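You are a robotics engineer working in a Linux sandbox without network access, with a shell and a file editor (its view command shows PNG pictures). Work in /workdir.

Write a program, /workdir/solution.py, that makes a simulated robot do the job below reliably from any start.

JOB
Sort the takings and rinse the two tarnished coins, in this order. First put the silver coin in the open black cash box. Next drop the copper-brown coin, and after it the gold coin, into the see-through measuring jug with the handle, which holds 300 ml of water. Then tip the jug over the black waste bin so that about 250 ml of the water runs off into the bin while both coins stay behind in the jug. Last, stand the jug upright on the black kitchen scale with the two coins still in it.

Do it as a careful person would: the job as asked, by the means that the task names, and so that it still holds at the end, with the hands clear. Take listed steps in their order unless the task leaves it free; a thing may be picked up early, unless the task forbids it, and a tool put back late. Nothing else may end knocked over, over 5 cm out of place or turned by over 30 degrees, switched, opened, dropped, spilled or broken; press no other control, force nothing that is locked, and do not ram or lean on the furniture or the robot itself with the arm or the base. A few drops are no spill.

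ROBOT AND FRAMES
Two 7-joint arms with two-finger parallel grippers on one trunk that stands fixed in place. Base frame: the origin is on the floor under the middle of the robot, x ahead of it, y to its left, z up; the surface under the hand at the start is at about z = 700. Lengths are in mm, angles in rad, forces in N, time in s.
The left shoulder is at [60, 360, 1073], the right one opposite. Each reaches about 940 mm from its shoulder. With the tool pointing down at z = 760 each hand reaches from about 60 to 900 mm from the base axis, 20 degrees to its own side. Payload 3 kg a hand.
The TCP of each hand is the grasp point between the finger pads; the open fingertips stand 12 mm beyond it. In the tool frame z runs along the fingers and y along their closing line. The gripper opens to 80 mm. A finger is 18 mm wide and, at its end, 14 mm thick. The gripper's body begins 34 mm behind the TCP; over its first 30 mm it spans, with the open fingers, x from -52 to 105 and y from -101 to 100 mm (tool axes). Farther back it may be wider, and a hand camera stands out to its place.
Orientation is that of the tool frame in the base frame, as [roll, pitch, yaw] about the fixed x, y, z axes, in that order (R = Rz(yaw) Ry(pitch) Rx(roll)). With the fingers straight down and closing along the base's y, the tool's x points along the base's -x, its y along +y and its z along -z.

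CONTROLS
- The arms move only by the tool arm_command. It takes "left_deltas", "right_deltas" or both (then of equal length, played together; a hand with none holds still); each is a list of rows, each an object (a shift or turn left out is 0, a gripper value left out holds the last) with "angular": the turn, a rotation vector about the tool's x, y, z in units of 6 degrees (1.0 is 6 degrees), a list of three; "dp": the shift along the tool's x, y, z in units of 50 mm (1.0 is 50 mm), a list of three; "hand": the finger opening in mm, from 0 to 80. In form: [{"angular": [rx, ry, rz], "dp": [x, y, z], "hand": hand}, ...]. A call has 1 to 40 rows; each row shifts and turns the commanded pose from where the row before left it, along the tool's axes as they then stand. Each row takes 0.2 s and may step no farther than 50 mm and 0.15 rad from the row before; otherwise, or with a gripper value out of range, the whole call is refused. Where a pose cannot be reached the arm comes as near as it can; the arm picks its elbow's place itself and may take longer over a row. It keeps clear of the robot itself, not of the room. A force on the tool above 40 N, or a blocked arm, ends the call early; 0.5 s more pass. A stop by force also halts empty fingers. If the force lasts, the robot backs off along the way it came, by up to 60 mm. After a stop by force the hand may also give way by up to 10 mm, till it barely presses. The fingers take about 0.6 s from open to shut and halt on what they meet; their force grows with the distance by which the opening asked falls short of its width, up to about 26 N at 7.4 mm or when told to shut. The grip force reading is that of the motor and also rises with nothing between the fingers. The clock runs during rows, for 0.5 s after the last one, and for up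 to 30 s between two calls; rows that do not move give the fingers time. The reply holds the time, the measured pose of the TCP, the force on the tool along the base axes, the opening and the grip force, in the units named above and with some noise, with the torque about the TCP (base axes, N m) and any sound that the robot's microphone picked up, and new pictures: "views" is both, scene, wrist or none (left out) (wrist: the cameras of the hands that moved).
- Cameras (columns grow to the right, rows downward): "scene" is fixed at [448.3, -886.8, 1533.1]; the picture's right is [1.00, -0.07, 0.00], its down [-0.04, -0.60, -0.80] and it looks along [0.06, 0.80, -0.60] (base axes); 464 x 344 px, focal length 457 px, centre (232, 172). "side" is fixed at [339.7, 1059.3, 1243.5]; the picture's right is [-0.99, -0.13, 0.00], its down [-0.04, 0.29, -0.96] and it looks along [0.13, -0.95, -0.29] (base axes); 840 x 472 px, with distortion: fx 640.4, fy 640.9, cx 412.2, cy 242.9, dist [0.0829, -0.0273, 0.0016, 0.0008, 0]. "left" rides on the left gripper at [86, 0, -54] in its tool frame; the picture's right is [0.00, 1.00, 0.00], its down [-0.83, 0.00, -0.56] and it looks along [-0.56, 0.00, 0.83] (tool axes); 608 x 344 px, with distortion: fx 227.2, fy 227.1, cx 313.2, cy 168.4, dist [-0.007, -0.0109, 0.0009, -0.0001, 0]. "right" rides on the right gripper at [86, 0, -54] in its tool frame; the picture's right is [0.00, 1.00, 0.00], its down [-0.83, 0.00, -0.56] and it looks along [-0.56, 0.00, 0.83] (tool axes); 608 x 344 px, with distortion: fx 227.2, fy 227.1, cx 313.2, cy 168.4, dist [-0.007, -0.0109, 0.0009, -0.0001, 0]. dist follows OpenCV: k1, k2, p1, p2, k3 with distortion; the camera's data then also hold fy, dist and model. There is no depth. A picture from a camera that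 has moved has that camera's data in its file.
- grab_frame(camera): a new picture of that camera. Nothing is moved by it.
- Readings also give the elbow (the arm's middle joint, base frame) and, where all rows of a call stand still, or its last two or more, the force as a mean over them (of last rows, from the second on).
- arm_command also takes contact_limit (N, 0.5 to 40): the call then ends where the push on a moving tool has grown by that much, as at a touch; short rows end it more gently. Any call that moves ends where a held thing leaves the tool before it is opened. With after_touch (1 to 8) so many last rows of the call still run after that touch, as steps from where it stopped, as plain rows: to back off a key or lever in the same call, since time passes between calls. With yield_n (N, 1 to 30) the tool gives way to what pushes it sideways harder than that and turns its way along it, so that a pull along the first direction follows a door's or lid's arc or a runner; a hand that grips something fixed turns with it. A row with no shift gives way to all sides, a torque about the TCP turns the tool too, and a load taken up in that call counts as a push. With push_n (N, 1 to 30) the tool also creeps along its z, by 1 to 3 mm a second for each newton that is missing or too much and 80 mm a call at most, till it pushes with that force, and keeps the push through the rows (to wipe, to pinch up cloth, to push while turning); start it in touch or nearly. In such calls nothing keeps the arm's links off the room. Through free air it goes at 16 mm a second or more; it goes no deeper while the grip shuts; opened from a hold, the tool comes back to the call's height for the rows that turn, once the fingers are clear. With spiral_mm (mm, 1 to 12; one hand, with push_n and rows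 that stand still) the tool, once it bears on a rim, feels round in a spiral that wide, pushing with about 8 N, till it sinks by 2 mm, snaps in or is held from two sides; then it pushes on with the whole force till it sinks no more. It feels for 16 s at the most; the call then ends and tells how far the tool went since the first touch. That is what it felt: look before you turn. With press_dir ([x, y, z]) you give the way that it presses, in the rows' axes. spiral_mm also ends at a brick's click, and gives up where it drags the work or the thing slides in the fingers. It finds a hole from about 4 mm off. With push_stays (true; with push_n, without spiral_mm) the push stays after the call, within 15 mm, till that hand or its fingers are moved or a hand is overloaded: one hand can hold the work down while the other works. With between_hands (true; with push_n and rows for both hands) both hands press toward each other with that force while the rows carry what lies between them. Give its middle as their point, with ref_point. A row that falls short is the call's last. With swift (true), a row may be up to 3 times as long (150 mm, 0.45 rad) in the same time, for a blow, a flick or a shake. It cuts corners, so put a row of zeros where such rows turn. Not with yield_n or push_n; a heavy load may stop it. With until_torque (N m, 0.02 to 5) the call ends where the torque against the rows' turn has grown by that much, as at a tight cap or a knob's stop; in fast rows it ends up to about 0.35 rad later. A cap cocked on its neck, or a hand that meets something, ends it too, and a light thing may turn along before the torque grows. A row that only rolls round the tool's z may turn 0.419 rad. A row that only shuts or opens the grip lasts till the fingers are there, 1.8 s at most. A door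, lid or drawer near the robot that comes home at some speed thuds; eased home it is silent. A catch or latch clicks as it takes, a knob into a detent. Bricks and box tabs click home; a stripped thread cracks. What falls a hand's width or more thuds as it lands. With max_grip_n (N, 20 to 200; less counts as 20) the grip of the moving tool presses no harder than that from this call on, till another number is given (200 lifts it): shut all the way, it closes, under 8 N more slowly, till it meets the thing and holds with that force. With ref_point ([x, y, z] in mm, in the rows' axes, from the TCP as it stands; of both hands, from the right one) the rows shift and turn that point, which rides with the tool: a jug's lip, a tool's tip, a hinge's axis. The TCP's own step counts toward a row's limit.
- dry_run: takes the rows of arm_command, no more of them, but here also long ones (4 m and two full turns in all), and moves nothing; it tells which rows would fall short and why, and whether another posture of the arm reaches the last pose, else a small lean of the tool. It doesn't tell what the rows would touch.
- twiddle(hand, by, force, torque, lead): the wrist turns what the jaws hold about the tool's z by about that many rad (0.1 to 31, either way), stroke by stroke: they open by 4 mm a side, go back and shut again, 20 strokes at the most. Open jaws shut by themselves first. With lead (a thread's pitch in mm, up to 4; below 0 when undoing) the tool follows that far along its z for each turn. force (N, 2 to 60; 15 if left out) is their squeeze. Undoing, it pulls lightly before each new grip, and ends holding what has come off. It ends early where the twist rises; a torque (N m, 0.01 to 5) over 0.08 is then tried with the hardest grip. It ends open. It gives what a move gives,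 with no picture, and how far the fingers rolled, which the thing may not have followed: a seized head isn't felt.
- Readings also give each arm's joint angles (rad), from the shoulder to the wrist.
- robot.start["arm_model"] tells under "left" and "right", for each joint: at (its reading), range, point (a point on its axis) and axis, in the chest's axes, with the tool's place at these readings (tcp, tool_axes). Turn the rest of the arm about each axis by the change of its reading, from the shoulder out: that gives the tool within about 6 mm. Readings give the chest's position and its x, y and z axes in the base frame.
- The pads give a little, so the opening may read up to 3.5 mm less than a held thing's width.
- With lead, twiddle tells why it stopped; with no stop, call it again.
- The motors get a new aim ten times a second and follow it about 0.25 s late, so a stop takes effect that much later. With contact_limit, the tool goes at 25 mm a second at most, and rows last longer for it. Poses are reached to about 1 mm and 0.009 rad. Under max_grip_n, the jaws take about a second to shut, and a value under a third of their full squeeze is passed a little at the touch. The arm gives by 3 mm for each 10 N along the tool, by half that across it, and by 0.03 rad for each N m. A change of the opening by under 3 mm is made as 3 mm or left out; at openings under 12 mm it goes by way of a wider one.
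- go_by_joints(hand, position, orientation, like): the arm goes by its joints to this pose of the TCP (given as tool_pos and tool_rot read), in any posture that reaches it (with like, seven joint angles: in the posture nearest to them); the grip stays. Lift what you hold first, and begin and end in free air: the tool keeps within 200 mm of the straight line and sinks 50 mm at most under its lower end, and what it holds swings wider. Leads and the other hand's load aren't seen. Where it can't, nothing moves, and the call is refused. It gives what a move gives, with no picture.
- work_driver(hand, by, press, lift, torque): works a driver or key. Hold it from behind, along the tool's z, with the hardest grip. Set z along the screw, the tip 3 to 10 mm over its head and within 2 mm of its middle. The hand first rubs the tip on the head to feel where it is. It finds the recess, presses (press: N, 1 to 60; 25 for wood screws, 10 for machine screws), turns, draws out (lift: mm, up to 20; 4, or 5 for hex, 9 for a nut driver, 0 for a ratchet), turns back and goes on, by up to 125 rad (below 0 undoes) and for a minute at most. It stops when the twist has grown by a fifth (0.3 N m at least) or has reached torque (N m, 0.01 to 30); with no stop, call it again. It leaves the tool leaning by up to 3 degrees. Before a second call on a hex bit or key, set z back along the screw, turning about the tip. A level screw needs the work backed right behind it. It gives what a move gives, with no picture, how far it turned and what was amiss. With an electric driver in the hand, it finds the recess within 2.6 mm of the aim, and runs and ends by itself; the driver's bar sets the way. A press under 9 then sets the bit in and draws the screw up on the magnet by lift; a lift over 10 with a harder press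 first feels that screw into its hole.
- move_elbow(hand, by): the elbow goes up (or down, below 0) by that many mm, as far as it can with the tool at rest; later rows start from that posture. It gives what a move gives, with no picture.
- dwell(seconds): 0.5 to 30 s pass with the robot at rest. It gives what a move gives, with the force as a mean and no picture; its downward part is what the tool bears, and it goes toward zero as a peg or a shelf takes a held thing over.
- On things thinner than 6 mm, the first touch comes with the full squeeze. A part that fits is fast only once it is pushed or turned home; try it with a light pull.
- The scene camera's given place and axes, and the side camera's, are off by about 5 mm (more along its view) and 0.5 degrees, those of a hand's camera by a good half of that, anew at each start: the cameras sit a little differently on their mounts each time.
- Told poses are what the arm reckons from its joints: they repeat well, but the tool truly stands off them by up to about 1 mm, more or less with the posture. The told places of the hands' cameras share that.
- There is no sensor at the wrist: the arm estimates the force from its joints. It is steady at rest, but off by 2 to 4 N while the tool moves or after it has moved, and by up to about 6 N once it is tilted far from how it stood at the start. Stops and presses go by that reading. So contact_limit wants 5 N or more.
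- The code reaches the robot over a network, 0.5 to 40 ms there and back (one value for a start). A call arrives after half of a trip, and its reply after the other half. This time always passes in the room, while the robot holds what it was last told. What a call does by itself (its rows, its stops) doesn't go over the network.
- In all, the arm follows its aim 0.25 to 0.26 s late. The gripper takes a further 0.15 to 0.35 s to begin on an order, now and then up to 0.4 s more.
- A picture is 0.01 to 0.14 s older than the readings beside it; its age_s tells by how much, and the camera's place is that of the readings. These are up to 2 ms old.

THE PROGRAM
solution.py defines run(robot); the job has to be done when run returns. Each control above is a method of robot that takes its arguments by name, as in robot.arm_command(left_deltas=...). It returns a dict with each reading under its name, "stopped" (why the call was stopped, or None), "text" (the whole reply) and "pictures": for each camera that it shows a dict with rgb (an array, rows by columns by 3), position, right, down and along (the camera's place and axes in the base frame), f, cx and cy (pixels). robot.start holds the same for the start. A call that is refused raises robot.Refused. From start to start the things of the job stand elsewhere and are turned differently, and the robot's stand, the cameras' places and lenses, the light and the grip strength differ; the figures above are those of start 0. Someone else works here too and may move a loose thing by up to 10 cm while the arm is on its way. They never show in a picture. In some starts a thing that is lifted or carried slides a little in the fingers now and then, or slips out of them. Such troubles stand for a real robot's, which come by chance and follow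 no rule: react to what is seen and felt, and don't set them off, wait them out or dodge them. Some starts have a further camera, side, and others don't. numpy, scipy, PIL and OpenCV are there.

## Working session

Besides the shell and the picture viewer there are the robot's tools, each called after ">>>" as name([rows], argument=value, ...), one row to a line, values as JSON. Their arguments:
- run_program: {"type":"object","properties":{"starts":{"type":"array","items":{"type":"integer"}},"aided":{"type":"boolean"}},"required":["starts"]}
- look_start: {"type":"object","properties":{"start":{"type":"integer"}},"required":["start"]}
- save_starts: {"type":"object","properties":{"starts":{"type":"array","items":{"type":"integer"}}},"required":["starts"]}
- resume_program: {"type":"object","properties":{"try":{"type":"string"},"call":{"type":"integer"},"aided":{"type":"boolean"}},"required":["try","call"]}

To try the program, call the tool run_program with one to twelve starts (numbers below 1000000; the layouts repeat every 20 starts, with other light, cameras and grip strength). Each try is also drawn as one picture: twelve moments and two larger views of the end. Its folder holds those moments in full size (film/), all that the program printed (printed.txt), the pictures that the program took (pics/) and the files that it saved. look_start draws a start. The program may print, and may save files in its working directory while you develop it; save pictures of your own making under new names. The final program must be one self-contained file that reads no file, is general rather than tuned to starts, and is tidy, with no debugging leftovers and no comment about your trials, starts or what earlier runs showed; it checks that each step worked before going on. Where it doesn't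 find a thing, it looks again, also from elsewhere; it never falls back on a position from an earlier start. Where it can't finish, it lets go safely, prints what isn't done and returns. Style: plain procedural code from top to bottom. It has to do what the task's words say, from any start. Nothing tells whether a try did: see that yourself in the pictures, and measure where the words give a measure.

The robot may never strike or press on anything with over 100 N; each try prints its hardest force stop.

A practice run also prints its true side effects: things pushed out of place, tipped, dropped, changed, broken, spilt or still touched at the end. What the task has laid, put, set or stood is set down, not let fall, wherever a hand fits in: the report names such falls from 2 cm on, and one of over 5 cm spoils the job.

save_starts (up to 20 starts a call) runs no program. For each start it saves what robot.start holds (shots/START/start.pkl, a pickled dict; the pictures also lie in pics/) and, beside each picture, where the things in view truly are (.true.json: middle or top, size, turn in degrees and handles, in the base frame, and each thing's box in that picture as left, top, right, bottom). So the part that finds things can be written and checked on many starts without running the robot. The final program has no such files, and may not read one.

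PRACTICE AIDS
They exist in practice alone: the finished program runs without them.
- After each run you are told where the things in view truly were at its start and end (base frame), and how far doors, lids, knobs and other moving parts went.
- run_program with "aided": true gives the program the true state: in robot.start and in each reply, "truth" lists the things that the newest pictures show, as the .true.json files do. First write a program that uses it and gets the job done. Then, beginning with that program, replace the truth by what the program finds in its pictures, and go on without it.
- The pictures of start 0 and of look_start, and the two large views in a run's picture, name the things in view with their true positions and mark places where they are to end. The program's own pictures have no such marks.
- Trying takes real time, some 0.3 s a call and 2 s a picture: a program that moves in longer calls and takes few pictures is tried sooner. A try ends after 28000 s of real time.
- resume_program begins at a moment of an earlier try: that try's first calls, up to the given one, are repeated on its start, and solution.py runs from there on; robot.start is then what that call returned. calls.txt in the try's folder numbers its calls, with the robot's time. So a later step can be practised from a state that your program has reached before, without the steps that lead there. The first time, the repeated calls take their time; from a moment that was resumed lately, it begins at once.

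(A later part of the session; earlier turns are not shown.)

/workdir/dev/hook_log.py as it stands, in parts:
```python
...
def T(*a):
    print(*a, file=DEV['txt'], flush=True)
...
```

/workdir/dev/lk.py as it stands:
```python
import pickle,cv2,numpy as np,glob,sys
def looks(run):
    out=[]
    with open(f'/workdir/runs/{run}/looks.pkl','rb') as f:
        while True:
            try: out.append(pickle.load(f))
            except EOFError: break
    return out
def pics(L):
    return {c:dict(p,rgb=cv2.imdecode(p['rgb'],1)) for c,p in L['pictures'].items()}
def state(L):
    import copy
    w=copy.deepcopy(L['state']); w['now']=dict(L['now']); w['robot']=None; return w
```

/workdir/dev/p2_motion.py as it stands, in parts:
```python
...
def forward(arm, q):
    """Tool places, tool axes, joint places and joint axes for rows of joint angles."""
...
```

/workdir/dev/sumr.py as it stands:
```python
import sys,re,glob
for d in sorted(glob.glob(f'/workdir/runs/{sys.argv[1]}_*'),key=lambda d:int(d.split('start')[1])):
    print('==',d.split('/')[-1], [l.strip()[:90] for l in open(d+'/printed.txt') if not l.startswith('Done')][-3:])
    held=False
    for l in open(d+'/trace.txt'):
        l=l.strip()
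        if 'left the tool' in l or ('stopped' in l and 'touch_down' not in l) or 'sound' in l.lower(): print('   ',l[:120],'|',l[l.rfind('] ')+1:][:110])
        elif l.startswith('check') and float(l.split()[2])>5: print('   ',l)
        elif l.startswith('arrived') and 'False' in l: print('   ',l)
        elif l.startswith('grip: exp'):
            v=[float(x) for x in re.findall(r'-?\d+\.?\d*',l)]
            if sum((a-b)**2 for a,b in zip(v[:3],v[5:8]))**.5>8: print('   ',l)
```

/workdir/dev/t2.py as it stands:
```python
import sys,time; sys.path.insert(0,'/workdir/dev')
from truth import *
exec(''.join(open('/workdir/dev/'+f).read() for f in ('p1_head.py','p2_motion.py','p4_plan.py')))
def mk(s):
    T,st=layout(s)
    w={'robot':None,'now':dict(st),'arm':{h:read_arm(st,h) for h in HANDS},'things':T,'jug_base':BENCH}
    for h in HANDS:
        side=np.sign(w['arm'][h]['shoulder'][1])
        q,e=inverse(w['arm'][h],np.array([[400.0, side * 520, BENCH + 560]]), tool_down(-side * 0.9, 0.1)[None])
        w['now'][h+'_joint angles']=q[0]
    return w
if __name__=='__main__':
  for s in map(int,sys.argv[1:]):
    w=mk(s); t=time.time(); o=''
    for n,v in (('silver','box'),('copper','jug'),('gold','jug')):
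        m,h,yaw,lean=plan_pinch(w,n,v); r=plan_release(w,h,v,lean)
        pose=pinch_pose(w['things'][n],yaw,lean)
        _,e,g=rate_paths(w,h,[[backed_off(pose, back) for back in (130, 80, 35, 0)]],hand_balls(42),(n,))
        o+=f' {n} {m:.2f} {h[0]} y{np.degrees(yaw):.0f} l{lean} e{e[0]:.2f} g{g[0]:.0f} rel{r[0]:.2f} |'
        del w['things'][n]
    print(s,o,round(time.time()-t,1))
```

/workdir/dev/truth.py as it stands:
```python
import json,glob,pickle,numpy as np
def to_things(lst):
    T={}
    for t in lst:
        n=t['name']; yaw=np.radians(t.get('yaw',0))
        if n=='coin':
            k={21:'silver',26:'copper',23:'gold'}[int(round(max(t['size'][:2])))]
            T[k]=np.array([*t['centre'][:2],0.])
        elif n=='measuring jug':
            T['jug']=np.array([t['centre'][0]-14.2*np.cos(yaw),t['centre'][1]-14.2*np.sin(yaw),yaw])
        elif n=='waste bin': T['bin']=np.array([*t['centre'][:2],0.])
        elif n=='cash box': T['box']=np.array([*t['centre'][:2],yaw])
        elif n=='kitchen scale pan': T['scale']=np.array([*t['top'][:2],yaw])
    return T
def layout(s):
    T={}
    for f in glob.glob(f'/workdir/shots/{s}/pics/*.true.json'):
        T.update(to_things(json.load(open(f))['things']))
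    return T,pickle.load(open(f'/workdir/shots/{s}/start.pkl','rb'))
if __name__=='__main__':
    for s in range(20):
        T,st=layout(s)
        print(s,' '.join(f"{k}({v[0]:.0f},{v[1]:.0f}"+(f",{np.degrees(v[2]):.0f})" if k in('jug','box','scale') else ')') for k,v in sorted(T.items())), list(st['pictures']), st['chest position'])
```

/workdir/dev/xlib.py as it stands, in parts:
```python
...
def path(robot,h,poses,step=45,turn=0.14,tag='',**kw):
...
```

```bash
cd /workdir; python3 dev/sumr.py 010
```

```text
== 010_start22 []
    39 51.3 move<reach<deliver_coin<move_coin right 4 [591.3, -270.4, 742.3] [-3.14, 0.379, 0.415] F [-0.4, 2.4, 0.5] w 20.1 |  stopped in row 4 (right hand): the force on the tool passed its limit at 40 N (the readings are from after th
    49 56.9 move<reach<deliver_coin<move_coin right 4 [591.8, -270.5, 741.3] [3.141, 0.372, 0.415] F [-2.6, -0.7, 0.1] w 0.0 |  stopped in row 4 (right hand): the held thing left the tool; the commanded pose is now the measured one
    arrived silver False [595.0, -269.0, 705.0] 0 69.7
    grip: expected centre [562.  37. 845.] yaw -35 tilt 0.5 true [565.0, 34.0, 834.0] -35.0 3
    grip: expected centre [ 668.  291. 1071.] yaw -60 tilt 0.4 true [670.0, 288.0, 1060.0] -60.0 4
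    grip: expected centre [ 867.  274. 1096.] yaw -60 tilt 46.3 true [873.0, 265.0, 1091.0] -60.0 50
    grip: expected centre [ 880.  282. 1090.] yaw -60 tilt 62.1 true [886.0, 272.0, 1089.0] -61.0 66
    grip: expected centre [ 876.  290. 1082.] yaw -61 tilt 72.0 true [881.0, 280.0, 1083.0] -63.0 76
    grip: expected centre [ 872.  294. 1077.] yaw -59 tilt 77.8 true [878.0, 285.0, 1079.0] -61.0 82
    grip: expected centre [555.  57. 842.] yaw 60 tilt 0.1 true [558.0, 60.0, 824.0] 57.0 4
    check jug 9.9
    193 248.3 move<reach<travel<park right 18 [452.5, -460.6, 1228.1] [3.136, 0.457, -2.315] F [0.9, 1.6, 0.9] w 76.5 q [0.9 |  stopped in row 18 (right hand): the arm was blocked; the commanded pose is now the measured one
    195 250.2 travel<park<run<<module> right 0 [440.4, -468.6, 1239.8] [-3.123, 0.448, -2.3] F [1.8, 0.4, -0.3] w 76.5 q [0. |  stopped (right hand): the arm was blocked; the commanded pose is now the measured one
    196 254.2 move<reach<travel<park right 2 [445.6, -467.9, 1246.1] [-3.128, 0.455, -2.278] F [1.5, 1.7, 0.8] w 76.5 q [0.9 |  stopped in row 2 (right hand): the arm was blocked (forearm on something outside); the commanded pose is now 
== 010_start25 []
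== 010_start26 []
    29 39.3 move<reach<deliver_coin<move_coin right 24 [774.8, -340.3, 939.7] [3.136, -0.005, -1.468] F [0.2, 1.1, -3.4] w 0 |  stopped in row 19 (right hand): the held thing left the tool; the commanded pose is now the measured one
    arrived silver False [753.0, -329.0, 705.0] 0 48.1
    80 101.9 move<pick_up_coin<move_coin<run right 5 [454.6, 99.9, 781.8] [-3.14, -0.003, -2.878] F [-1.9, -1.1, -3.2] w 0.0 |  stopped in row 5 (right hand): the held thing left the tool; the commanded pose is now the measured one
    arrived gold False [456.0, 100.0, 701.0] 0 109.3
    grip: expected centre [ 534.  395. 1070.] yaw 105 tilt 0.8 true [533.0, 399.0, 1060.0] 110.0 5
    grip: expected centre [ 528.  417. 1096.] yaw 105 tilt 46.1 true [525.0, 427.0, 1092.0] 112.0 50
    grip: expected centre [ 531.  410. 1090.] yaw 105 tilt 62.0 true [527.0, 420.0, 1089.0] 116.0 66
    grip: expected centre [ 533.  401. 1082.] yaw 105 tilt 71.9 true [529.0, 412.0, 1083.0] 123.0 76
    grip: expected centre [ 535.  396. 1077.] yaw 106 tilt 78.0 true [531.0, 406.0, 1079.0] 136.0 82
    grip: expected centre [821.  41. 862.] yaw 110 tilt 0.3 true [818.0, 44.0, 847.0] 122.0 3
    check jug 25.2
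== 010_start27 []
    check jug 5.7
== 010_start29 []
== 010_start31 ['Stopped, as the silver coin could not be brought to the box. Not done: the silver coin int']
    65 64.6 move<reach<deliver_coin<move_coin right 4 [543.4, -350.1, 741.9] [3.136, 0.372, 0.19] F [0.6, 1.5, 0.5] w 19.8 q |  stopped in row 4 (right hand): the force on the tool passed its limit at 40 N (the readings are from after th
    80 82.7 move<reach<travel<let_go_safely right 34 [415.5, 2.3, 879.5] [-3.14, 0.375, 2.986] F [1.6, 0.2, 0.7] w 0.0 q [-0 |  stopped in row 27 (right hand): the held thing left the tool; the commanded pose is now the measured one
== 010_start32 []
    check jug 5.1
== 010_start36 []
    29 40.8 move<reach<deliver_coin<move_coin right 23 [622.1, -299.1, 930.2] [3.136, 0.0, -2.213] F [-0.5, -0.4, -0.9] w 0. |  stopped in row 19 (right hand): the held thing left the tool; the commanded pose is now the measured one
    arrived silver False [613.0, -281.0, 705.0] 0 48.7
    111 127.8 move<take_jug<get_jug<pour_off left 7 [657.8, -36.4, 865.7] [-3.14, 0.001, 0.799] F [1.5, 0.3, -2.1] w 0.0 q [ |  stopped in row 5 (left hand): the held thing left the tool; the commanded pose is now the measured one
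    grip: expected centre [612.   8. 824.] yaw -44 tilt 0.1 true [621.0, -1.0, 772.0] -43.0 0
    check jug 14.1
    check jug 8.5
```

```bash
cd /workdir; f() { sed 's/<run//; s/<move_coin//; s/stopped in row/STOP/; s/the force on the tool changed by as much as was asked/touch/; s/ F \[[^]]*\]//' ; }; grep -v TRUTH runs/010_start22/trace.txt | tail -12 | f | cut -c1-200; echo; grep -n 'deliver' runs/010_start29/trace.txt | head -6 | f | cut -c1-260; echo; grep park runs/010_start22/trace.txt | f | cut -c1-170; python3 - <<'E'
import sys; sys.path.insert(0,'dev')
from t2 import *
w=mk(2); a=w['arm']['right']
for q in ([0.9,0,0,0,0,0,0],):
    pass
import re
for l in open('runs/010_start22/trace.txt'):
    if 'park' in l and 'right' in l:
        q=np.array(eval(re.search(r'q (\[[^]]*\])',l).group(1))); P=forward(a,q[None])[2][0]; print(l[:12],'elbow',P[3].round(),'wrist',P[5].round())
E
```

```text
  grip: expected centre [868.  -7. 860.] yaw -160 tilt 0.4 true [869.0, -7.0, 861.0] -159.0 1
  check scale 0.0
185 233.4 move<reach<stand_jug<weigh_jug right 5 [809.9, -29.6, 857.4] [2.974, 0.0, 1.916] w 49.2 q [0.78, 1.23, -0.75, 0.91, 0.79, 1.06, 1.38]  
186 238.2 move<touch_down<stand_jug<weigh_jug right 25 [808.8, -29.1, 830.7] [2.969, 0.007, 1.925] w 49.2 q [0.78, 1.27, -0.74, 0.91, 0.79, 1.02, 1.37] STOP 21 (right hand): touch; the commanded pose 
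187 239.3 set_opening<stand_jug<weigh_jug right 1 [810.0, -29.8, 830.9] [2.969, 0.006, 1.925] w 55.5 q [0.78, 1.27, -0.74, 0.9, 0.79, 1.02, 1.37]  
188 240.2 set_opening<stand_jug<weigh_jug right 1 [809.7, -29.7, 830.9] [2.969, 0.006, 1.925] w 76.5 q [0.78, 1.27, -0.73, 0.91, 0.79, 1.02, 1.37]  
189 243.1 move<stand_jug<weigh_jug right 12 [797.5, -33.1, 961.7] [2.969, -0.004, 1.916] w 76.5 q [0.84, 1.03, -0.78, 1.02, 0.71, 1.15, 1.38]  
  check jug 3.0
193 248.3 move<reach<travel<park right 18 [452.5, -460.6, 1228.1] [3.136, 0.457, -2.315] w 76.5 q [0.98, -1.21, -0.85, 2.29, -0.6, 1.4, -0.47] STOP 18 (right hand): the arm was blocked; the commanded 
194 249.0 move<travel<park right 1 [452.5, -460.6, 1228.1] [3.136, 0.457, -2.315] w 76.5 q [0.98, -1.21, -0.85, 2.29, -0.6, 1.4, -0.47]  
195 250.2 travel<park<<module> right 0 [440.4, -468.6, 1239.8] [-3.123, 0.448, -2.3] w 76.5 q [0.91, -1.18, -0.81, 2.29, -0.56, 1.41, -0.52] stopped (right hand): the arm was blocked; the commanded po
196 254.2 move<reach<travel<park right 2 [445.6, -467.9, 1246.1] [-3.128, 0.455, -2.278] w 76.5 q [0.93, -1.17, -0.82, 2.26, -0.54, 1.41, -0.54] STOP 2 (right hand): the arm was blocked (forearm on so

24:31 45.8 move<reach<deliver_coin right 26 [571.5, -355.8, 823.8] [-3.136, 0.105, -1.975] w 19.7 q [-2.02, -0.73, 2.07, 2.28, 1.17, 0.79, -1.97]  
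26:35 47.3 move<reach<deliver_coin right 4 [572.1, -354.9, 764.5] [3.138, 0.1, -1.977] w 19.7 q [-2.13, -0.85, 2.22, 2.22, 1.3, 0.75, -2.04]  
28:39 48.8 move<reach<deliver_coin right 4 [572.7, -355.2, 733.4] [3.136, 0.097, -1.967] w 19.7 q [-2.18, -0.92, 2.28, 2.18, 1.37, 0.74, -2.09]  
29:40 51.7 move<touch_down<deliver_coin right 19 [572.7, -354.4, 719.0] [-3.131, 0.101, -1.967] w 19.7 q [-2.2, -0.94, 2.31, 2.17, 1.43, 0.71, -2.12] STOP 12 (right hand): the force on the tool passed its limit at 40 N (the readings are from after the stop); t
30:41 52.8 set_opening<deliver_coin right 1 [572.8, -354.6, 719.0] [-3.131, 0.101, -1.967] w 31.7 q [-2.2, -0.94, 2.31, 2.17, 1.43, 0.71, -2.12]  
31:43 55.8 move<deliver_coin right 7 [571.8, -355.4, 825.1] [-3.136, 0.098, -1.969] w 31.7 q [-2.01, -0.74, 2.05, 2.28, 1.17, 0.8, -1.97]  

1 3.0 move<reach<travel<park right 10 [399.3, -520.0, 1259.5] [3.141, 0.502, -2.089] w 80.1 q [0.32, -0.81, -0.68, 2.2, 0.01, 1.46, -1.28]  
6 10.6 move<reach<travel<park left 10 [398.2, 519.2, 1259.1] [3.134, 0.506, 2.088] w 80.1 q [-0.06, -0.65, -0.45, 2.2, 0.24, 1.49, -1.5]  
11 19.2 move<reach<travel<park right 12 [401.3, -521.3, 1257.1] [-3.134, 0.504, -2.08] w 80.1 q [0.01, -0.66, -0.5, 2.2, 0.2, 1.48, -1.48]  
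88 101.0 move<reach<travel<park right 16 [399.5, -520.6, 1257.9] [-3.138, 0.506, -2.084] w 37.5 q [0.33, -0.81, -0.69, 2.21, 0.0, 1.46, -1.28]  
162 204.0 move<reach<travel<park left 20 [398.6, 519.2, 1260.7] [3.138, 0.503, 2.096] w 75.6 q [-0.65, -0.56, -0.04, 2.17, 0.47, 1.6, -1.73]  
193 248.3 move<reach<travel<park right 18 [452.5, -460.6, 1228.1] [3.136, 0.457, -2.315] w 76.5 q [0.98, -1.21, -0.85, 2.29, -0.6, 1.4, -0.47] STOP 18 (right hand): the a
194 249.0 move<travel<park right 1 [452.5, -460.6, 1228.1] [3.136, 0.457, -2.315] w 76.5 q [0.98, -1.21, -0.85, 2.29, -0.6, 1.4, -0.47]  
195 250.2 travel<park<<module> right 0 [440.4, -468.6, 1239.8] [-3.123, 0.448, -2.3] w 76.5 q [0.91, -1.18, -0.81, 2.29, -0.56, 1.41, -0.52] stopped (right hand): the arm
196 254.2 move<reach<travel<park right 2 [445.6, -467.9, 1246.1] [-3.128, 0.455, -2.278] w 76.5 q [0.93, -1.17, -0.82, 2.26, -0.54, 1.41, -0.54] STOP 2 (right hand): the 
1 3.0 move<r elbow [ -99. -467. 1338.] wrist [ 264. -585. 1430.]
11 19.2 move elbow [ -76. -401. 1367.] wrist [ 272. -570. 1435.]
88 101.0 mov elbow [ -98. -470. 1337.] wrist [ 267. -585. 1425.]
193 248.3 mo elbow [ -43. -624. 1236.] wrist [ 316. -553. 1380.]
194 249.0 mo elbow [ -43. -624. 1236.] wrist [ 316. -553. 1380.]
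195 250.2 tr elbow [ -59. -610. 1246.] wrist [ 301. -552. 1392.]
196 254.2 mo elbow [ -52. -612. 1248.] wrist [ 307. -557. 1397.]
```

View /workdir/runs/010_start22/film.png

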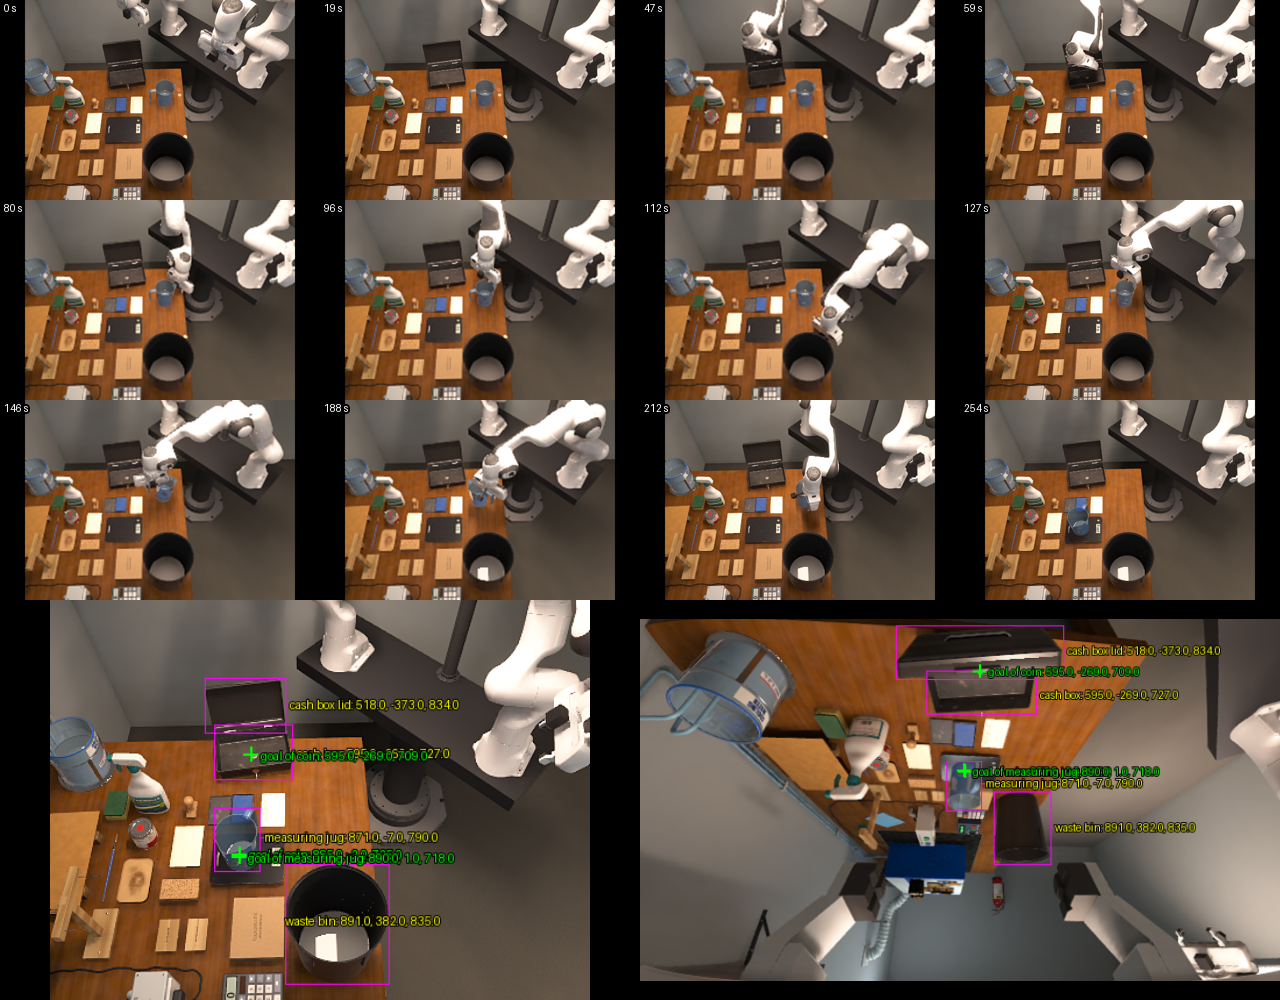

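```bash
cd /workdir; python3 - <<'E'
import sys,glob,re; sys.path.insert(0,'dev')
from lk import *
from truth import layout
for d in sorted(glob.glob('runs/0[01]*/looks.pkl')):
    run=d.split('/')[1]; Ls=looks(run); T,_=layout(int(run.split('start')[1])%20); o=[]
    last={k:v for k,v in T.items()}
    for i,L in enumerate(Ls):
        for k,v in L['truth'].items():
            z=L['raw'][k].get('centre',[0,0,0])[2]
            if k in COIN if False else False: pass
            if np.linalg.norm(v[:2]-last[k][:2])>8 and (k in('bin','box','scale') or z in(701,772)): o.append((i,L['tag'],L['name'],k,last[k][:2].round().tolist(),v[:2].round().tolist()))
            last[k]=v
    print(run,o)
E
grep -h 'TRUTH jug\|take_jug\|grip:' runs/010_start36/trace.txt | cut -c1-200 | sed -n 5,14p; grep -h 'stand_jug\|TRUTH jug' runs/010_start26/trace.txt | tail -8| cut -c1-170
```

```text
008_start0 []
009_start1 []
009_start10 []
009_start13 []
009_start2 []
009_start3 []
009_start4 []
010_start22 []
010_start25 []
010_start26 []
010_start27 []
010_start29 []
010_start31 []
010_start32 []
010_start36 [(26, 'grip', 'jug', 'jug', [602.0, 18.0], [611.0, 9.0])]
106 118.8 move<reach<take_jug<get_jug left 1 [658.2, -35.5, 873.0] [-3.14, 0.005, 0.799] F [1.4, 0.3, -2.3] w 75.6 q [-0.02, 0.96, 0.83, 1.44, -0.74, 1.08, -1.39]  
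107 119.5 move<reach<take_jug<get_jug left 1 [657.6, -36.8, 872.2] [3.138, -0.003, 0.808] F [1.8, 1.1, -3.0] w 75.6 q [-0.01, 0.95, 0.82, 1.44, -0.75, 1.07, -1.37]  
108 122.6 move<take_jug<get_jug<pour_off left 13 [658.2, -36.3, 813.5] [-3.138, -0.004, 0.801] F [0.8, 0.5, -1.5] w 75.6 q [0.03, 1.04, 0.76, 1.42, -0.79, 1.0, -1.36]  
109 124.5 set_opening<take_jug<get_jug<pour_off left 1 [657.8, -36.0, 813.5] [-3.141, -0.004, 0.801] F [-0.3, 1.3, -1.2] w 48.6 q [0.02, 1.04, 0.76, 1.43, -0.79, 0.99, -1.36]  
110 126.3 move<take_jug<get_jug<pour_off left 6 [658.2, -37.3, 825.5] [-3.135, 0.002, 0.803] F [1.0, 1.0, -8.4] w 48.3 q [0.02, 1.02, 0.77, 1.42, -0.77, 1.02, -1.37]  
   TRUTH jug moved [603.  16.] -> [611.   9.] [621.0, -1.0, 772.0] -43.0 0
111 127.8 move<take_jug<get_jug<pour_off left 7 [657.8, -36.4, 865.7] [-3.14, 0.001, 0.799] F [1.5, 0.3, -2.1] w 0.0 q [-0.0, 0.96, 0.8, 1.44, -0.74, 1.06, -1.39] stopped in row 5 (left hand): the hel
  grip: expected centre [612.   8. 824.] yaw -44 tilt 0.1 true [621.0, -1.0, 772.0] -43.0 0
113 133.2 set_opening<take_jug<get_jug<pour_off left 1 [657.9, -36.3, 865.6] [-3.14, 0.001, 0.801] F [1.5, 0.4, -2.2] w 75.6 q [-0.0, 0.96, 0.8, 1.44, -0.74, 1.06, -1.39]  
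114 134.3 move<reach<travel<take_jug left 2 [657.5, -36.2, 944.4] [-3.14, 0.001, 0.799] F [0.1, -1.0, -1.4] w 75.6 q [-0.02, 0.85, 0.86, 1.42, -0.66, 1.17, -1.42]  
   TRUTH jug moved [538. 384.] -> [826.  32.] [818.0, 44.0, 847.0] 122.0 3
   TRUTH jug moved [826.  32.] -> [828.  34.] [820.0, 46.0, 803.0] 122.0 3
161 204.0 move<reach<stand_jug<weigh_jug left 5 [801.4, 103.7, 858.7] [3.138, 0.003, 0.347] F [0.0, 0.3, -1.3] w 44.6 q [-0.1, 1.26, 0.93, 0.92, -0.91, 1.3, -2.17]  
162 206.7 move<touch_down<stand_jug<weigh_jug left 26 [802.1, 103.5, 847.4] [3.131, 0.003, 0.344] F [1.0, -1.0, -0.4] w 44.3 q [-0.1, 1.28, 0.92, 0.93, -0.91, 1.27, -2.18
   TRUTH jug moved [830.  34.] -> [828.  37.] [820.0, 49.0, 790.0] 123.0 0
163 207.9 set_opening<stand_jug<weigh_jug<run left 1 [801.9, 103.3, 847.5] [3.141, 0.0, 0.349] F [0.1, -1.7, 0.9] w 50.2 q [-0.09, 1.27, 0.91, 0.92, -0.91, 1.28, -2.17]  
164 209.0 set_opening<stand_jug<weigh_jug<run left 1 [801.9, 103.3, 847.6] [3.141, 0.0, 0.349] F [0.0, -1.6, 0.9] w 76.3 q [-0.09, 1.27, 0.91, 0.92, -0.91, 1.28, -2.17]  
165 211.7 move<stand_jug<weigh_jug<run left 11 [801.2, 102.8, 962.3] [3.14, 0.0, 0.349] F [1.6, -0.8, -0.1] w 76.3 q [-0.07, 1.13, 0.94, 0.85, -0.83, 1.44, -2.21]  
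```

```bash
cd /workdir; ls; ls dev; cat dev/build.sh; cat dev/p1_head.py
```

```text
__pycache__
dev
pics
runs
shots
solution.py
start0
v
build.sh
cam.py
e1.py
e2.py
e3.py
e4.py
e5.py
hook_log.py
hook_truth.py
kin.py
lk.py
lm.py
mont.py
p1_head.py
p2_motion.py
p4_plan.py
p5_job.py
sumr.py
t1.py
t2.py
t3.py
t4.py
t5.py
t6.py
truth.py
xlib.py
#!/bin/bash
cd /workdir/dev
case $1 in
 truth) cat p1_head.py p2_motion.py p4_plan.py p5_job.py hook_log.py hook_truth.py > ../solution.py;;
 log) cat p1_head.py p2_motion.py p3_sight.py p4_plan.py p5_job.py hook_log.py hook_sight.py > ../solution.py;;
 final) cat p1_head.py p2_motion.py p3_sight.py p4_plan.py p5_job.py > ../solution.py;;
esac
python3 -m py_compile ../solution.py && wc -l ../solution.py
"""Sort three coins, rinse two of them in the jug, pour the water off and stand the jug on the scale.

Lengths are in mm and angles in rad, in the robot's base frame unless said otherwise.
A thing's place is (x, y, yaw) on the bench. `w` is a dict with the robot, its latest
readings and all that is known of the room.
"""
from itertools import product

import cv2
import numpy as np
from scipy import ndimage
from scipy.optimize import minimize
from scipy.spatial.transform import Rotation, Slerp

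UP = np.array([0.0, 0.0, 1.0])
HANDS = ("left", "right")
BENCH = 700.0
TRAVEL_HEIGHT = BENCH + 340
TRIES = 4

COIN_WIDTH = {"silver": 21.0, "copper": 26.0, "gold": 23.0}
COIN_OPENING = 42.0

# The jug's own frame: origin under the middle of its base, x toward the handle, z up.
JUG_HEIGHT = 145.0
JUG_LIP = np.array([-72.0, 0.0, 144.0])
JUG_GRIP = np.array([78.0, 0.0, 114.0])
JUG_OPENING = 76.0
REGRIP_COST = 0.55
WATER_ML, POUR_ML = 300.0, 250.0
# The water that the jug can keep (ml) at a tilt toward its spout (degrees).
KEPT_ML, KEPT_TILT = (4, 26, 45, 71, 129, 188, 300), (84.8, 81.3, 78.4, 75.5, 70.2, 65.2, 56.0)

BIN_HEIGHT, BIN_RADIUS = 270.0, 120.0
BOX_HALF = np.array([125.0, 84.0, 26.5])
LID_ANGLE = np.radians(105)
SCALE_HEIGHT, PAN_OFFSET = 18.0, 18.0


class Failed(Exception):
    """A step of the job cannot be finished."""


# ---------------------------------------------------------------- geometry

def unit(v):
    return v / np.linalg.norm(v)


def wrap(angle):
    return (angle + np.pi) % (2 * np.pi) - np.pi


def heading(yaw):
    return np.array([np.cos(yaw), np.sin(yaw), 0.0])


def bearing(v):
    return np.arctan2(v[..., 1], v[..., 0])


def turns(count):
    return np.arange(count) * 2 * np.pi / count


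def about(axis, angle):
    return Rotation.from_euler(axis, angle).as_matrix()


def at_height(place, z):
    return np.array([place[0], place[1], z])


def tool_down(yaw, lean=0.0):
    """Fingers down, the camera looking toward yaw; with lean they point that way too."""
    return about("z", yaw) @ about("y", -lean) @ np.diag([-1.0, 1.0, -1.0])


def tool_yaw(R):
    return np.arctan2(-R[..., 1, 0] - R[..., 0, 1], R[..., 1, 1] - R[..., 0, 0])


def box_parts():
    """The cash box as (middle, axes, half sizes) of its tray and open lid; the hinge is at +y."""
    axes = about("x", -LID_ANGLE)
    hinge = np.array([0.0, BOX_HALF[1], 2 * BOX_HALF[2]])
    half = np.array([BOX_HALF[0], BOX_HALF[1], 13.0])
    return [(UP * BOX_HALF[2], np.eye(3), BOX_HALF), (hinge + axes @ [0, -half[1], half[2]], axes, half)]
```

```bash
cd /workdir; cat dev/p2_motion.py
```

```text
# ---------------------------------------------------------------- the arms

STRAIGHT_ELBOW = 0.47
FOLDED_WRIST = -0.25

# Balls (x, y, z, radius) in the tool frame that enclose the hand, its camera and the last links.
HAND_BALLS = np.array(
    [(0, y, z, 31) for y in range(-78, 79, 26) for z in (-62, -85)]
    + [(-39, y, z, 17) for y in (-7, 7) for z in (-55, -72)]
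    + [(94, 0, -66, 24), (55, 0, -85, 15), (0, -68, -130, 27)]
    + [(0, 0, -130, 47), (0, 0, -165, 47), (0, 0, -207, 58), (0, 0, -240, 50)], float)
# The same for the jug, in its own frame.
JUG_BALLS = np.array(
    [(0, 0, 50, 54), (0, 0, 90, 58), (-60, 0, 133, 15), (94, 0, 38, 13), (94, 0, 75, 13)]
    + [(r * np.cos(a), r * np.sin(a), z, 15) for r, z in ((38, 13), (46, 132))
       for a in turns(8)], float)


def read_arm(start, hand):
    """The arm's joint axes and limits in the base frame."""
    model = start["arm_model"][hand]
    axes, origin = np.array(start["chest axes"]).T, np.array(start["chest position"])
    limits = np.array(model["range"])
    arm = {"at": np.array(model["at"]), "low": limits[:, 0], "high": limits[:, 1],
           "point": np.array(model["point"]) @ axes.T + origin,
           "axis": np.array([unit(axes @ a) for a in model["axis"]]),
           "tcp": axes @ model["tcp"] + origin,
           "R": Rotation.from_matrix(axes @ np.array(model["tool_axes"]).T).as_matrix()}
    arm["shoulder"] = arm["point"][0]
    arm["roll_sign"] = -np.sign(arm["axis"][6] @ arm["R"][:, 2])
    side = np.sign(arm["shoulder"][1])
    arm["rest"] = np.array([400.0, side * 520, BENCH + 560]), tool_down(-side * 1.05, 0.5)
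    arm["parked"] = inverse(arm, arm["rest"][0][None], arm["rest"][1][None])[0]
    return arm


def forward(arm, q):
    """Tool places, tool axes, joint places and joint axes for rows of joint angles."""
    R, shift = np.tile(np.eye(3), (len(q), 1, 1)), np.zeros((len(q), 3))
    points, axes = np.zeros((2, len(q), 7, 3))
    for j in range(7):
        points[:, j], axes[:, j] = R @ arm["point"][j] + shift, R @ arm["axis"][j]
        R = R @ Rotation.from_rotvec(np.outer(q[:, j] - arm["at"][j], arm["axis"][j])).as_matrix()
        shift = points[:, j] - R @ arm["point"][j]
    return R @ arm["tcp"] + shift, R @ arm["R"], points, axes


def inverse(arm, P, R, q=None):
    """Joint angles with the elbow up for rows of tool poses, and the ease of each (rad to spare)."""
    middle, half = (arm["low"] + arm["high"]) / 2, (arm["high"] - arm["low"]) / 2
    rounds = 24 if q is None else 9
    if q is None:
        out = bearing(P - arm["shoulder"])
        q = np.tile([0.0, 0.4, 0.0, 1.9, 0.0, 0.85, 0.0], (len(P), 1))
        q[:, 0] = out * arm["axis"][0, 2]
        q[:, 6] = middle[6] + wrap(arm["roll_sign"] * (tool_yaw(R) - out) - middle[6])
    for i in range(rounds + 1):
        tcp, axes_now, points, axes = forward(arm, q)
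        miss = np.c_[(P - tcp) / 300, Rotation.from_matrix(R @ axes_now.transpose(0, 2, 1)).as_rotvec()]
        if i == rounds:
            break
        Jt = np.concatenate([np.cross(axes, tcp[:, None] - points) / 300, axes], 2)
        J = Jt.transpose(0, 2, 1)
        drift = -0.4 * ((q - middle) / half) ** 7 - 0.2 * q * np.eye(7)[2]
        drift = drift[..., None] * (i < rounds - 3)
        step = (Jt @ np.linalg.solve(J @ Jt + 2e-3 * np.eye(6), miss[..., None] - J @ drift) + drift)[..., 0]
        q = np.clip(q + step / np.maximum(1, np.abs(step).max(1, keepdims=True) / 0.4), arm["low"], arm["high"])
    ease = np.minimum(q - arm["low"], arm["high"] - q).min(1)
    ease = np.minimum(ease, np.minimum(q[:, 3] - STRAIGHT_ELBOW, q[:, 5] - FOLDED_WRIST))
    short = 300 * np.linalg.norm(miss, axis=1)
    return q, np.where(short < 3, ease, -0.2 - short / 100)


def hand_balls(opening, grip=None):
    """Balls for the fingers, the hand and a jug in it; the fingers' are small, as they may come close."""
    fingers = [(0, s * (opening / 2 + out), z, -2) for s in (-1, 1) for out, z in ((7, 8), (14, -18))]
    balls = np.vstack([HAND_BALLS, fingers])
    if grip is None:
        return balls
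    return np.vstack([balls, np.c_[(JUG_BALLS[:, :3] - grip[0]) @ grip[1], JUG_BALLS[:, 3]]])


def arm_balls(arm, q, balls):
    """Middles (pose, ball, xyz) and radii of the balls round a whole arm."""
    tcp, R, points, axes = forward(arm, q)
    elbow, wrist, across = points[:, 3], points[:, 5], axes[:, 5]
    links = [wrist + t * (elbow - wrist) + bulge * across
             for t, bulge in ((0, 0), (0, 65), (0.2, 55), (0.4, 35), (0.6, 0), (0.8, 0), (1, 0))]
    hand = tcp[:, None] + balls[:, :3] @ R.transpose(0, 2, 1)
    return np.concatenate([hand, np.stack(links, 1)], 1), np.r_[balls[:, 3], np.full(len(links), 63.0)]


def cone_distance(X, place, low_radius, top_radius, low, top):
    radius = np.interp(X[..., 2], [low, top], [low_radius, top_radius])
    aside, above = np.linalg.norm(X[..., :2] - place[:2], axis=-1) - radius, X[..., 2] - top
    return np.hypot(np.maximum(aside, 0), np.maximum(above, 0)) + np.minimum(np.maximum(aside, above), 0)


def block_distance(X, middle, axes, half):
    outside = np.abs((X - middle) @ axes) - half
    return np.linalg.norm(np.maximum(outside, 0), axis=-1) + np.minimum(outside.max(-1), 0)


def clearance(w, hand, q, balls, ignore=()):
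    """How far the arm stays from the things, the bench, the robot's stand and the other, parked arm."""
    X, radii = arm_balls(w["arm"][hand], q, balls)
    room = [block_distance(X, np.array([0, 0, 370]), np.eye(3), np.array([180, 480, 370]))]
    room += [cone_distance(X, arm["shoulder"], 75, 75, 0, arm["shoulder"][2]) for arm in w["arm"].values()]
    for name, place in w["things"].items():
        if name in ignore:
            continue
        if name == "jug":
            for out, *cone in ((0, 50, 60, 0, 145), (-57, 0, 16, 100, 145), (72, 12, 12, 0, 137), (90, 13, 13, 0, 137)):
                room.append(cone_distance(X - UP * w["jug_base"], place + out * heading(place[2]), *cone))
        elif name == "bin":
            room.append(cone_distance(X, place, 105, BIN_RADIUS + 3, BENCH, BENCH + BIN_HEIGHT))
        elif name == "box":
            turn = about("z", place[2])
            room += [block_distance(X, at_height(place, BENCH) + turn @ middle, turn @ axes, half)
                     for part, (middle, axes, half) in zip(("tray", "lid"), box_parts()) if part not in ignore]
        elif name in COIN_WIDTH:
            room.append(cone_distance(X, place, 14, 14, BENCH, BENCH + 2))
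    other = w["arm"][other_hand(hand)]
    middles, sizes = arm_balls(other, other["parked"], HAND_BALLS[::3])
    room += [np.linalg.norm(X - middle, axis=-1) - size - 30 for middle, size in zip(middles[0], sizes)]
    gaps = np.min(room, 0) - radii
    body = len(HAND_BALLS)
    return np.minimum(gaps.min(1), (X[:, :body, 2] - radii[:body]).min(1) - BENCH + 10)


def rate_paths(w, hand, paths, balls, ignore=(), q=None):
    """Follow paths (lists of poses) in thought; the first joint angles, least ease and least clearance of each."""
    ease, gap, first = np.inf, np.inf, None
    for poses in zip(*paths):
        q, spare = inverse(w["arm"][hand], np.array([p for p, _ in poses]), np.array([R for _, R in poses]), q)
        ease, gap = np.minimum(ease, spare), np.minimum(gap, clearance(w, hand, q, balls, ignore))
        first = q if first is None else first
    return first, ease, gap


def merit(ease, gap, wanted_gap=25.0):
    """0 where reach and room are ample, -1 where either is used up."""
    ease, gap = np.minimum(ease / 0.45 - 1, 0), np.minimum(gap / wanted_gap - 1, 0)
    return np.minimum(ease, gap) + 0.1 * np.maximum(ease, gap)


# ---------------------------------------------------------------- moving

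def other_hand(hand):
    return HANDS[1 - HANDS.index(hand)]


def joints(w, hand):
    return np.array(w["now"][hand + "_joint angles"])


def opening(w, hand):
    return w["now"][hand + "_grip_width"]


def tool_pose(w, hand):
    return np.array(w["now"][hand + "_tool_pos"]), Rotation.from_euler("xyz", w["now"][hand + "_tool_rot"]).as_matrix()


def call(w, control, **arguments):
    reply = getattr(w["robot"], control)(**arguments)
    w["now"].update(reply)
    return reply


def make_rows(poses, step, turn):
    """Rows of arm_command through the poses, which start and end softly."""
    P, R = np.array([p for p, _ in poses]), Rotation.from_matrix(np.array([R for _, R in poses]))
    effort = np.maximum(np.linalg.norm(np.diff(P, axis=0), axis=1) / step, (R[:-1].inv() * R[1:]).magnitude() / turn)
    knots = np.r_[0, np.cumsum(effort + 1e-6)]
    count = int(np.ceil(knots[-1]))
    shares = np.r_[0, 0.5, np.ones(count - 1), 0.5] if count > 2 else np.r_[0, np.ones(count)]
    times = np.minimum(np.cumsum(shares) / count, 1) * knots[-1]
    P, R = np.stack([np.interp(times, knots, c) for c in P.T], 1), Slerp(knots, R)(times)
    shifts = R[:-1].inv().apply(np.diff(P, axis=0)) / 50
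    turns = (R[:-1].inv() * R[1:]).as_rotvec() / np.radians(6)
    return [{"dp": dp.tolist(), "angular": angular.tolist()} for dp, angular in zip(shifts, turns)]


def pose_error(w, hand, pose):
    p, R = tool_pose(w, hand)
    return max(np.linalg.norm(p - pose[0]), 100 * Rotation.from_matrix(R.T @ pose[1]).magnitude())


def move(w, hand, poses, step=45.0, turn=0.14, **options):
    """Lead the tool through the poses; False if the robot stopped it on the way."""
    rows = make_rows([tool_pose(w, hand)] + list(poses), step, turn)
    for i in range(0, len(rows), 40):
        if call(w, "arm_command", **{hand + "_deltas": rows[i:i + 40]}, **options)["stopped"]:
            return False
    return True


def reach(w, hand, poses, step=45.0, turn=0.14, within=2.0):
    """Move, and make up for what is left at the end; False if the tool did not get there."""
    if not move(w, hand, poses, step, turn):
        return False
    for _ in range(2):
        if within < pose_error(w, hand, poses[-1]) < 40 and not move(w, hand, poses[-1:], step, turn):
            return False
    return pose_error(w, hand, poses[-1]) < within + 3


def in_reach(w, hand, poses):
    rows = make_rows([tool_pose(w, hand)] + list(poses), 60.0, 0.2)[:40]
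    return "every row is in reach" in w["robot"].dry_run(**{hand + "_deltas": rows})["text"]


def set_opening(w, hand, width):
    call(w, "arm_command", **{hand + "_deltas": [{"hand": width}]})


def touch_down(w, hand, pose):
    """Creep toward the pose; True if something was met before it."""
    return not move(w, hand, [pose], step=1.5, contact_limit=5)


def backed_off(pose, distance):
    return pose[0] - distance * pose[1][:, 2], pose[1]


def raised(pose, height):
    return pose[0] + UP * height, pose[1]


def route(w, hand, goal, balls, ignore=(), lowest=0.0, risk=None):
    """A clear way to the goal: up, across (turning the way the wrist allows) and down."""
    arm, (p0, R0), (p1, R1) = w["arm"][hand], tool_pose(w, hand), goal
    q0, q1 = joints(w, hand), inverse(arm, p1[None], R1[None])[0][0]
    swing = arm["roll_sign"] * (q1[6] - q0[6]) + wrap(bearing(p1 - arm["shoulder"]) - bearing(p0 - arm["shoulder"]))
    swing += wrap(tool_yaw(R1) - tool_yaw(R0) - swing)
    shares = np.linspace(0, 1, 15)
    leans = Slerp([0, 1], Rotation.from_matrix([R0, about("z", -swing) @ R1]))(shares).as_matrix()
    turned = [about("z", t * swing) @ lean for t, lean in zip(shares, leans)]
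    aside = heading(bearing(p1 - p0) + np.pi / 2)
    from_ends = np.linalg.norm((p1 - p0)[:2]) * np.array([shares, 1 - shares])
    paths, costs = [], []
    heights = np.r_[BENCH + np.array([0, 130, 180, 240, 300, 350]), max(p0[2], p1[2]) + np.array([0, 30])]
    for height, slope, bow in product(heights, (np.inf, 1.4, 0.7), (0, -70, 70, -150, 150)):
        line = p0 + np.outer(shares, p1 - p0) + np.outer(bow * np.sin(np.pi * shares), aside)
        ramps = ((from_ends + 1) * slope + [[p0[2]], [p1[2]]]).min(0)
        line[:, 2] = np.maximum(np.maximum(line[:, 2], lowest), np.minimum(height, ramps))
        paths.append([((p0 + line[0]) / 2, R0), *zip(line, turned), ((p1 + line[-1]) / 2, R1), goal])
        points = np.vstack([p0, line, p1])
        costs.append(np.linalg.norm(np.diff(points, axis=0), axis=1).sum() / 2500 + (risk(points) if risk else 0))
    _, ease, gap = rate_paths(w, hand, paths, balls, ignore, np.tile(q0, (len(paths), 1)))
    best = np.argmax(merit(ease + 0.2, gap, 35.0) - costs)
    if gap[best] < 2 or ease[best] < -0.2:
        return None
    return paths[best]


def travel(w, hand, goal):
    """Bring an empty hand to a pose in free air."""
    balls = hand_balls(opening(w, hand))
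    path = route(w, hand, goal, balls, lowest=BENCH + 130)
    if path and reach(w, hand, path, within=4):
        return True
    p, R = tool_pose(w, hand)
    move(w, hand, [(at_height(p, max(p[2], TRAVEL_HEIGHT)), R)])
    above = at_height(goal[0], max(goal[0][2], TRAVEL_HEIGHT))
    try:
        call(w, "go_by_joints", hand=hand, position=above.tolist(),
             orientation=Rotation.from_matrix(goal[1]).as_euler("xyz").tolist(),
             like=inverse(w["arm"][hand], above[None], goal[1][None])[0][0].tolist())
    except w["robot"].Refused:
        return False
    return reach(w, hand, [goal], within=4)


def park(w, hand):
    """Out of the other arm's way, with the camera on the bench."""
    if pose_error(w, hand, w["arm"][hand]["rest"]) > 15:
        travel(w, hand, w["arm"][hand]["rest"])


def go_and_look(w, hand, target, away_from=None):
    """Bring the hand's camera over a point, from another side than `away_from`; the yaw taken, or None."""
    options = [(yaw, height) for yaw in turns(12) for height in (230, 330)]
    poses = [(target + UP * height - 0.35 * height * heading(yaw), tool_down(yaw)) for yaw, height in options]
    _, ease, gap = rate_paths(w, hand, [[pose] for pose in poses], hand_balls(opening(w, hand)))
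    values = merit(ease, gap, 45.0) - [height / 1500 for _, height in options]
    if away_from is not None:
        values -= [0.4 * max(0, np.cos(yaw - away_from)) for yaw, _ in options]
    best = np.argmax(values)
    if values[best] < -1.2:
        return None
    park(w, other_hand(hand))
    return options[best][0] if travel(w, hand, poses[best]) else None
```

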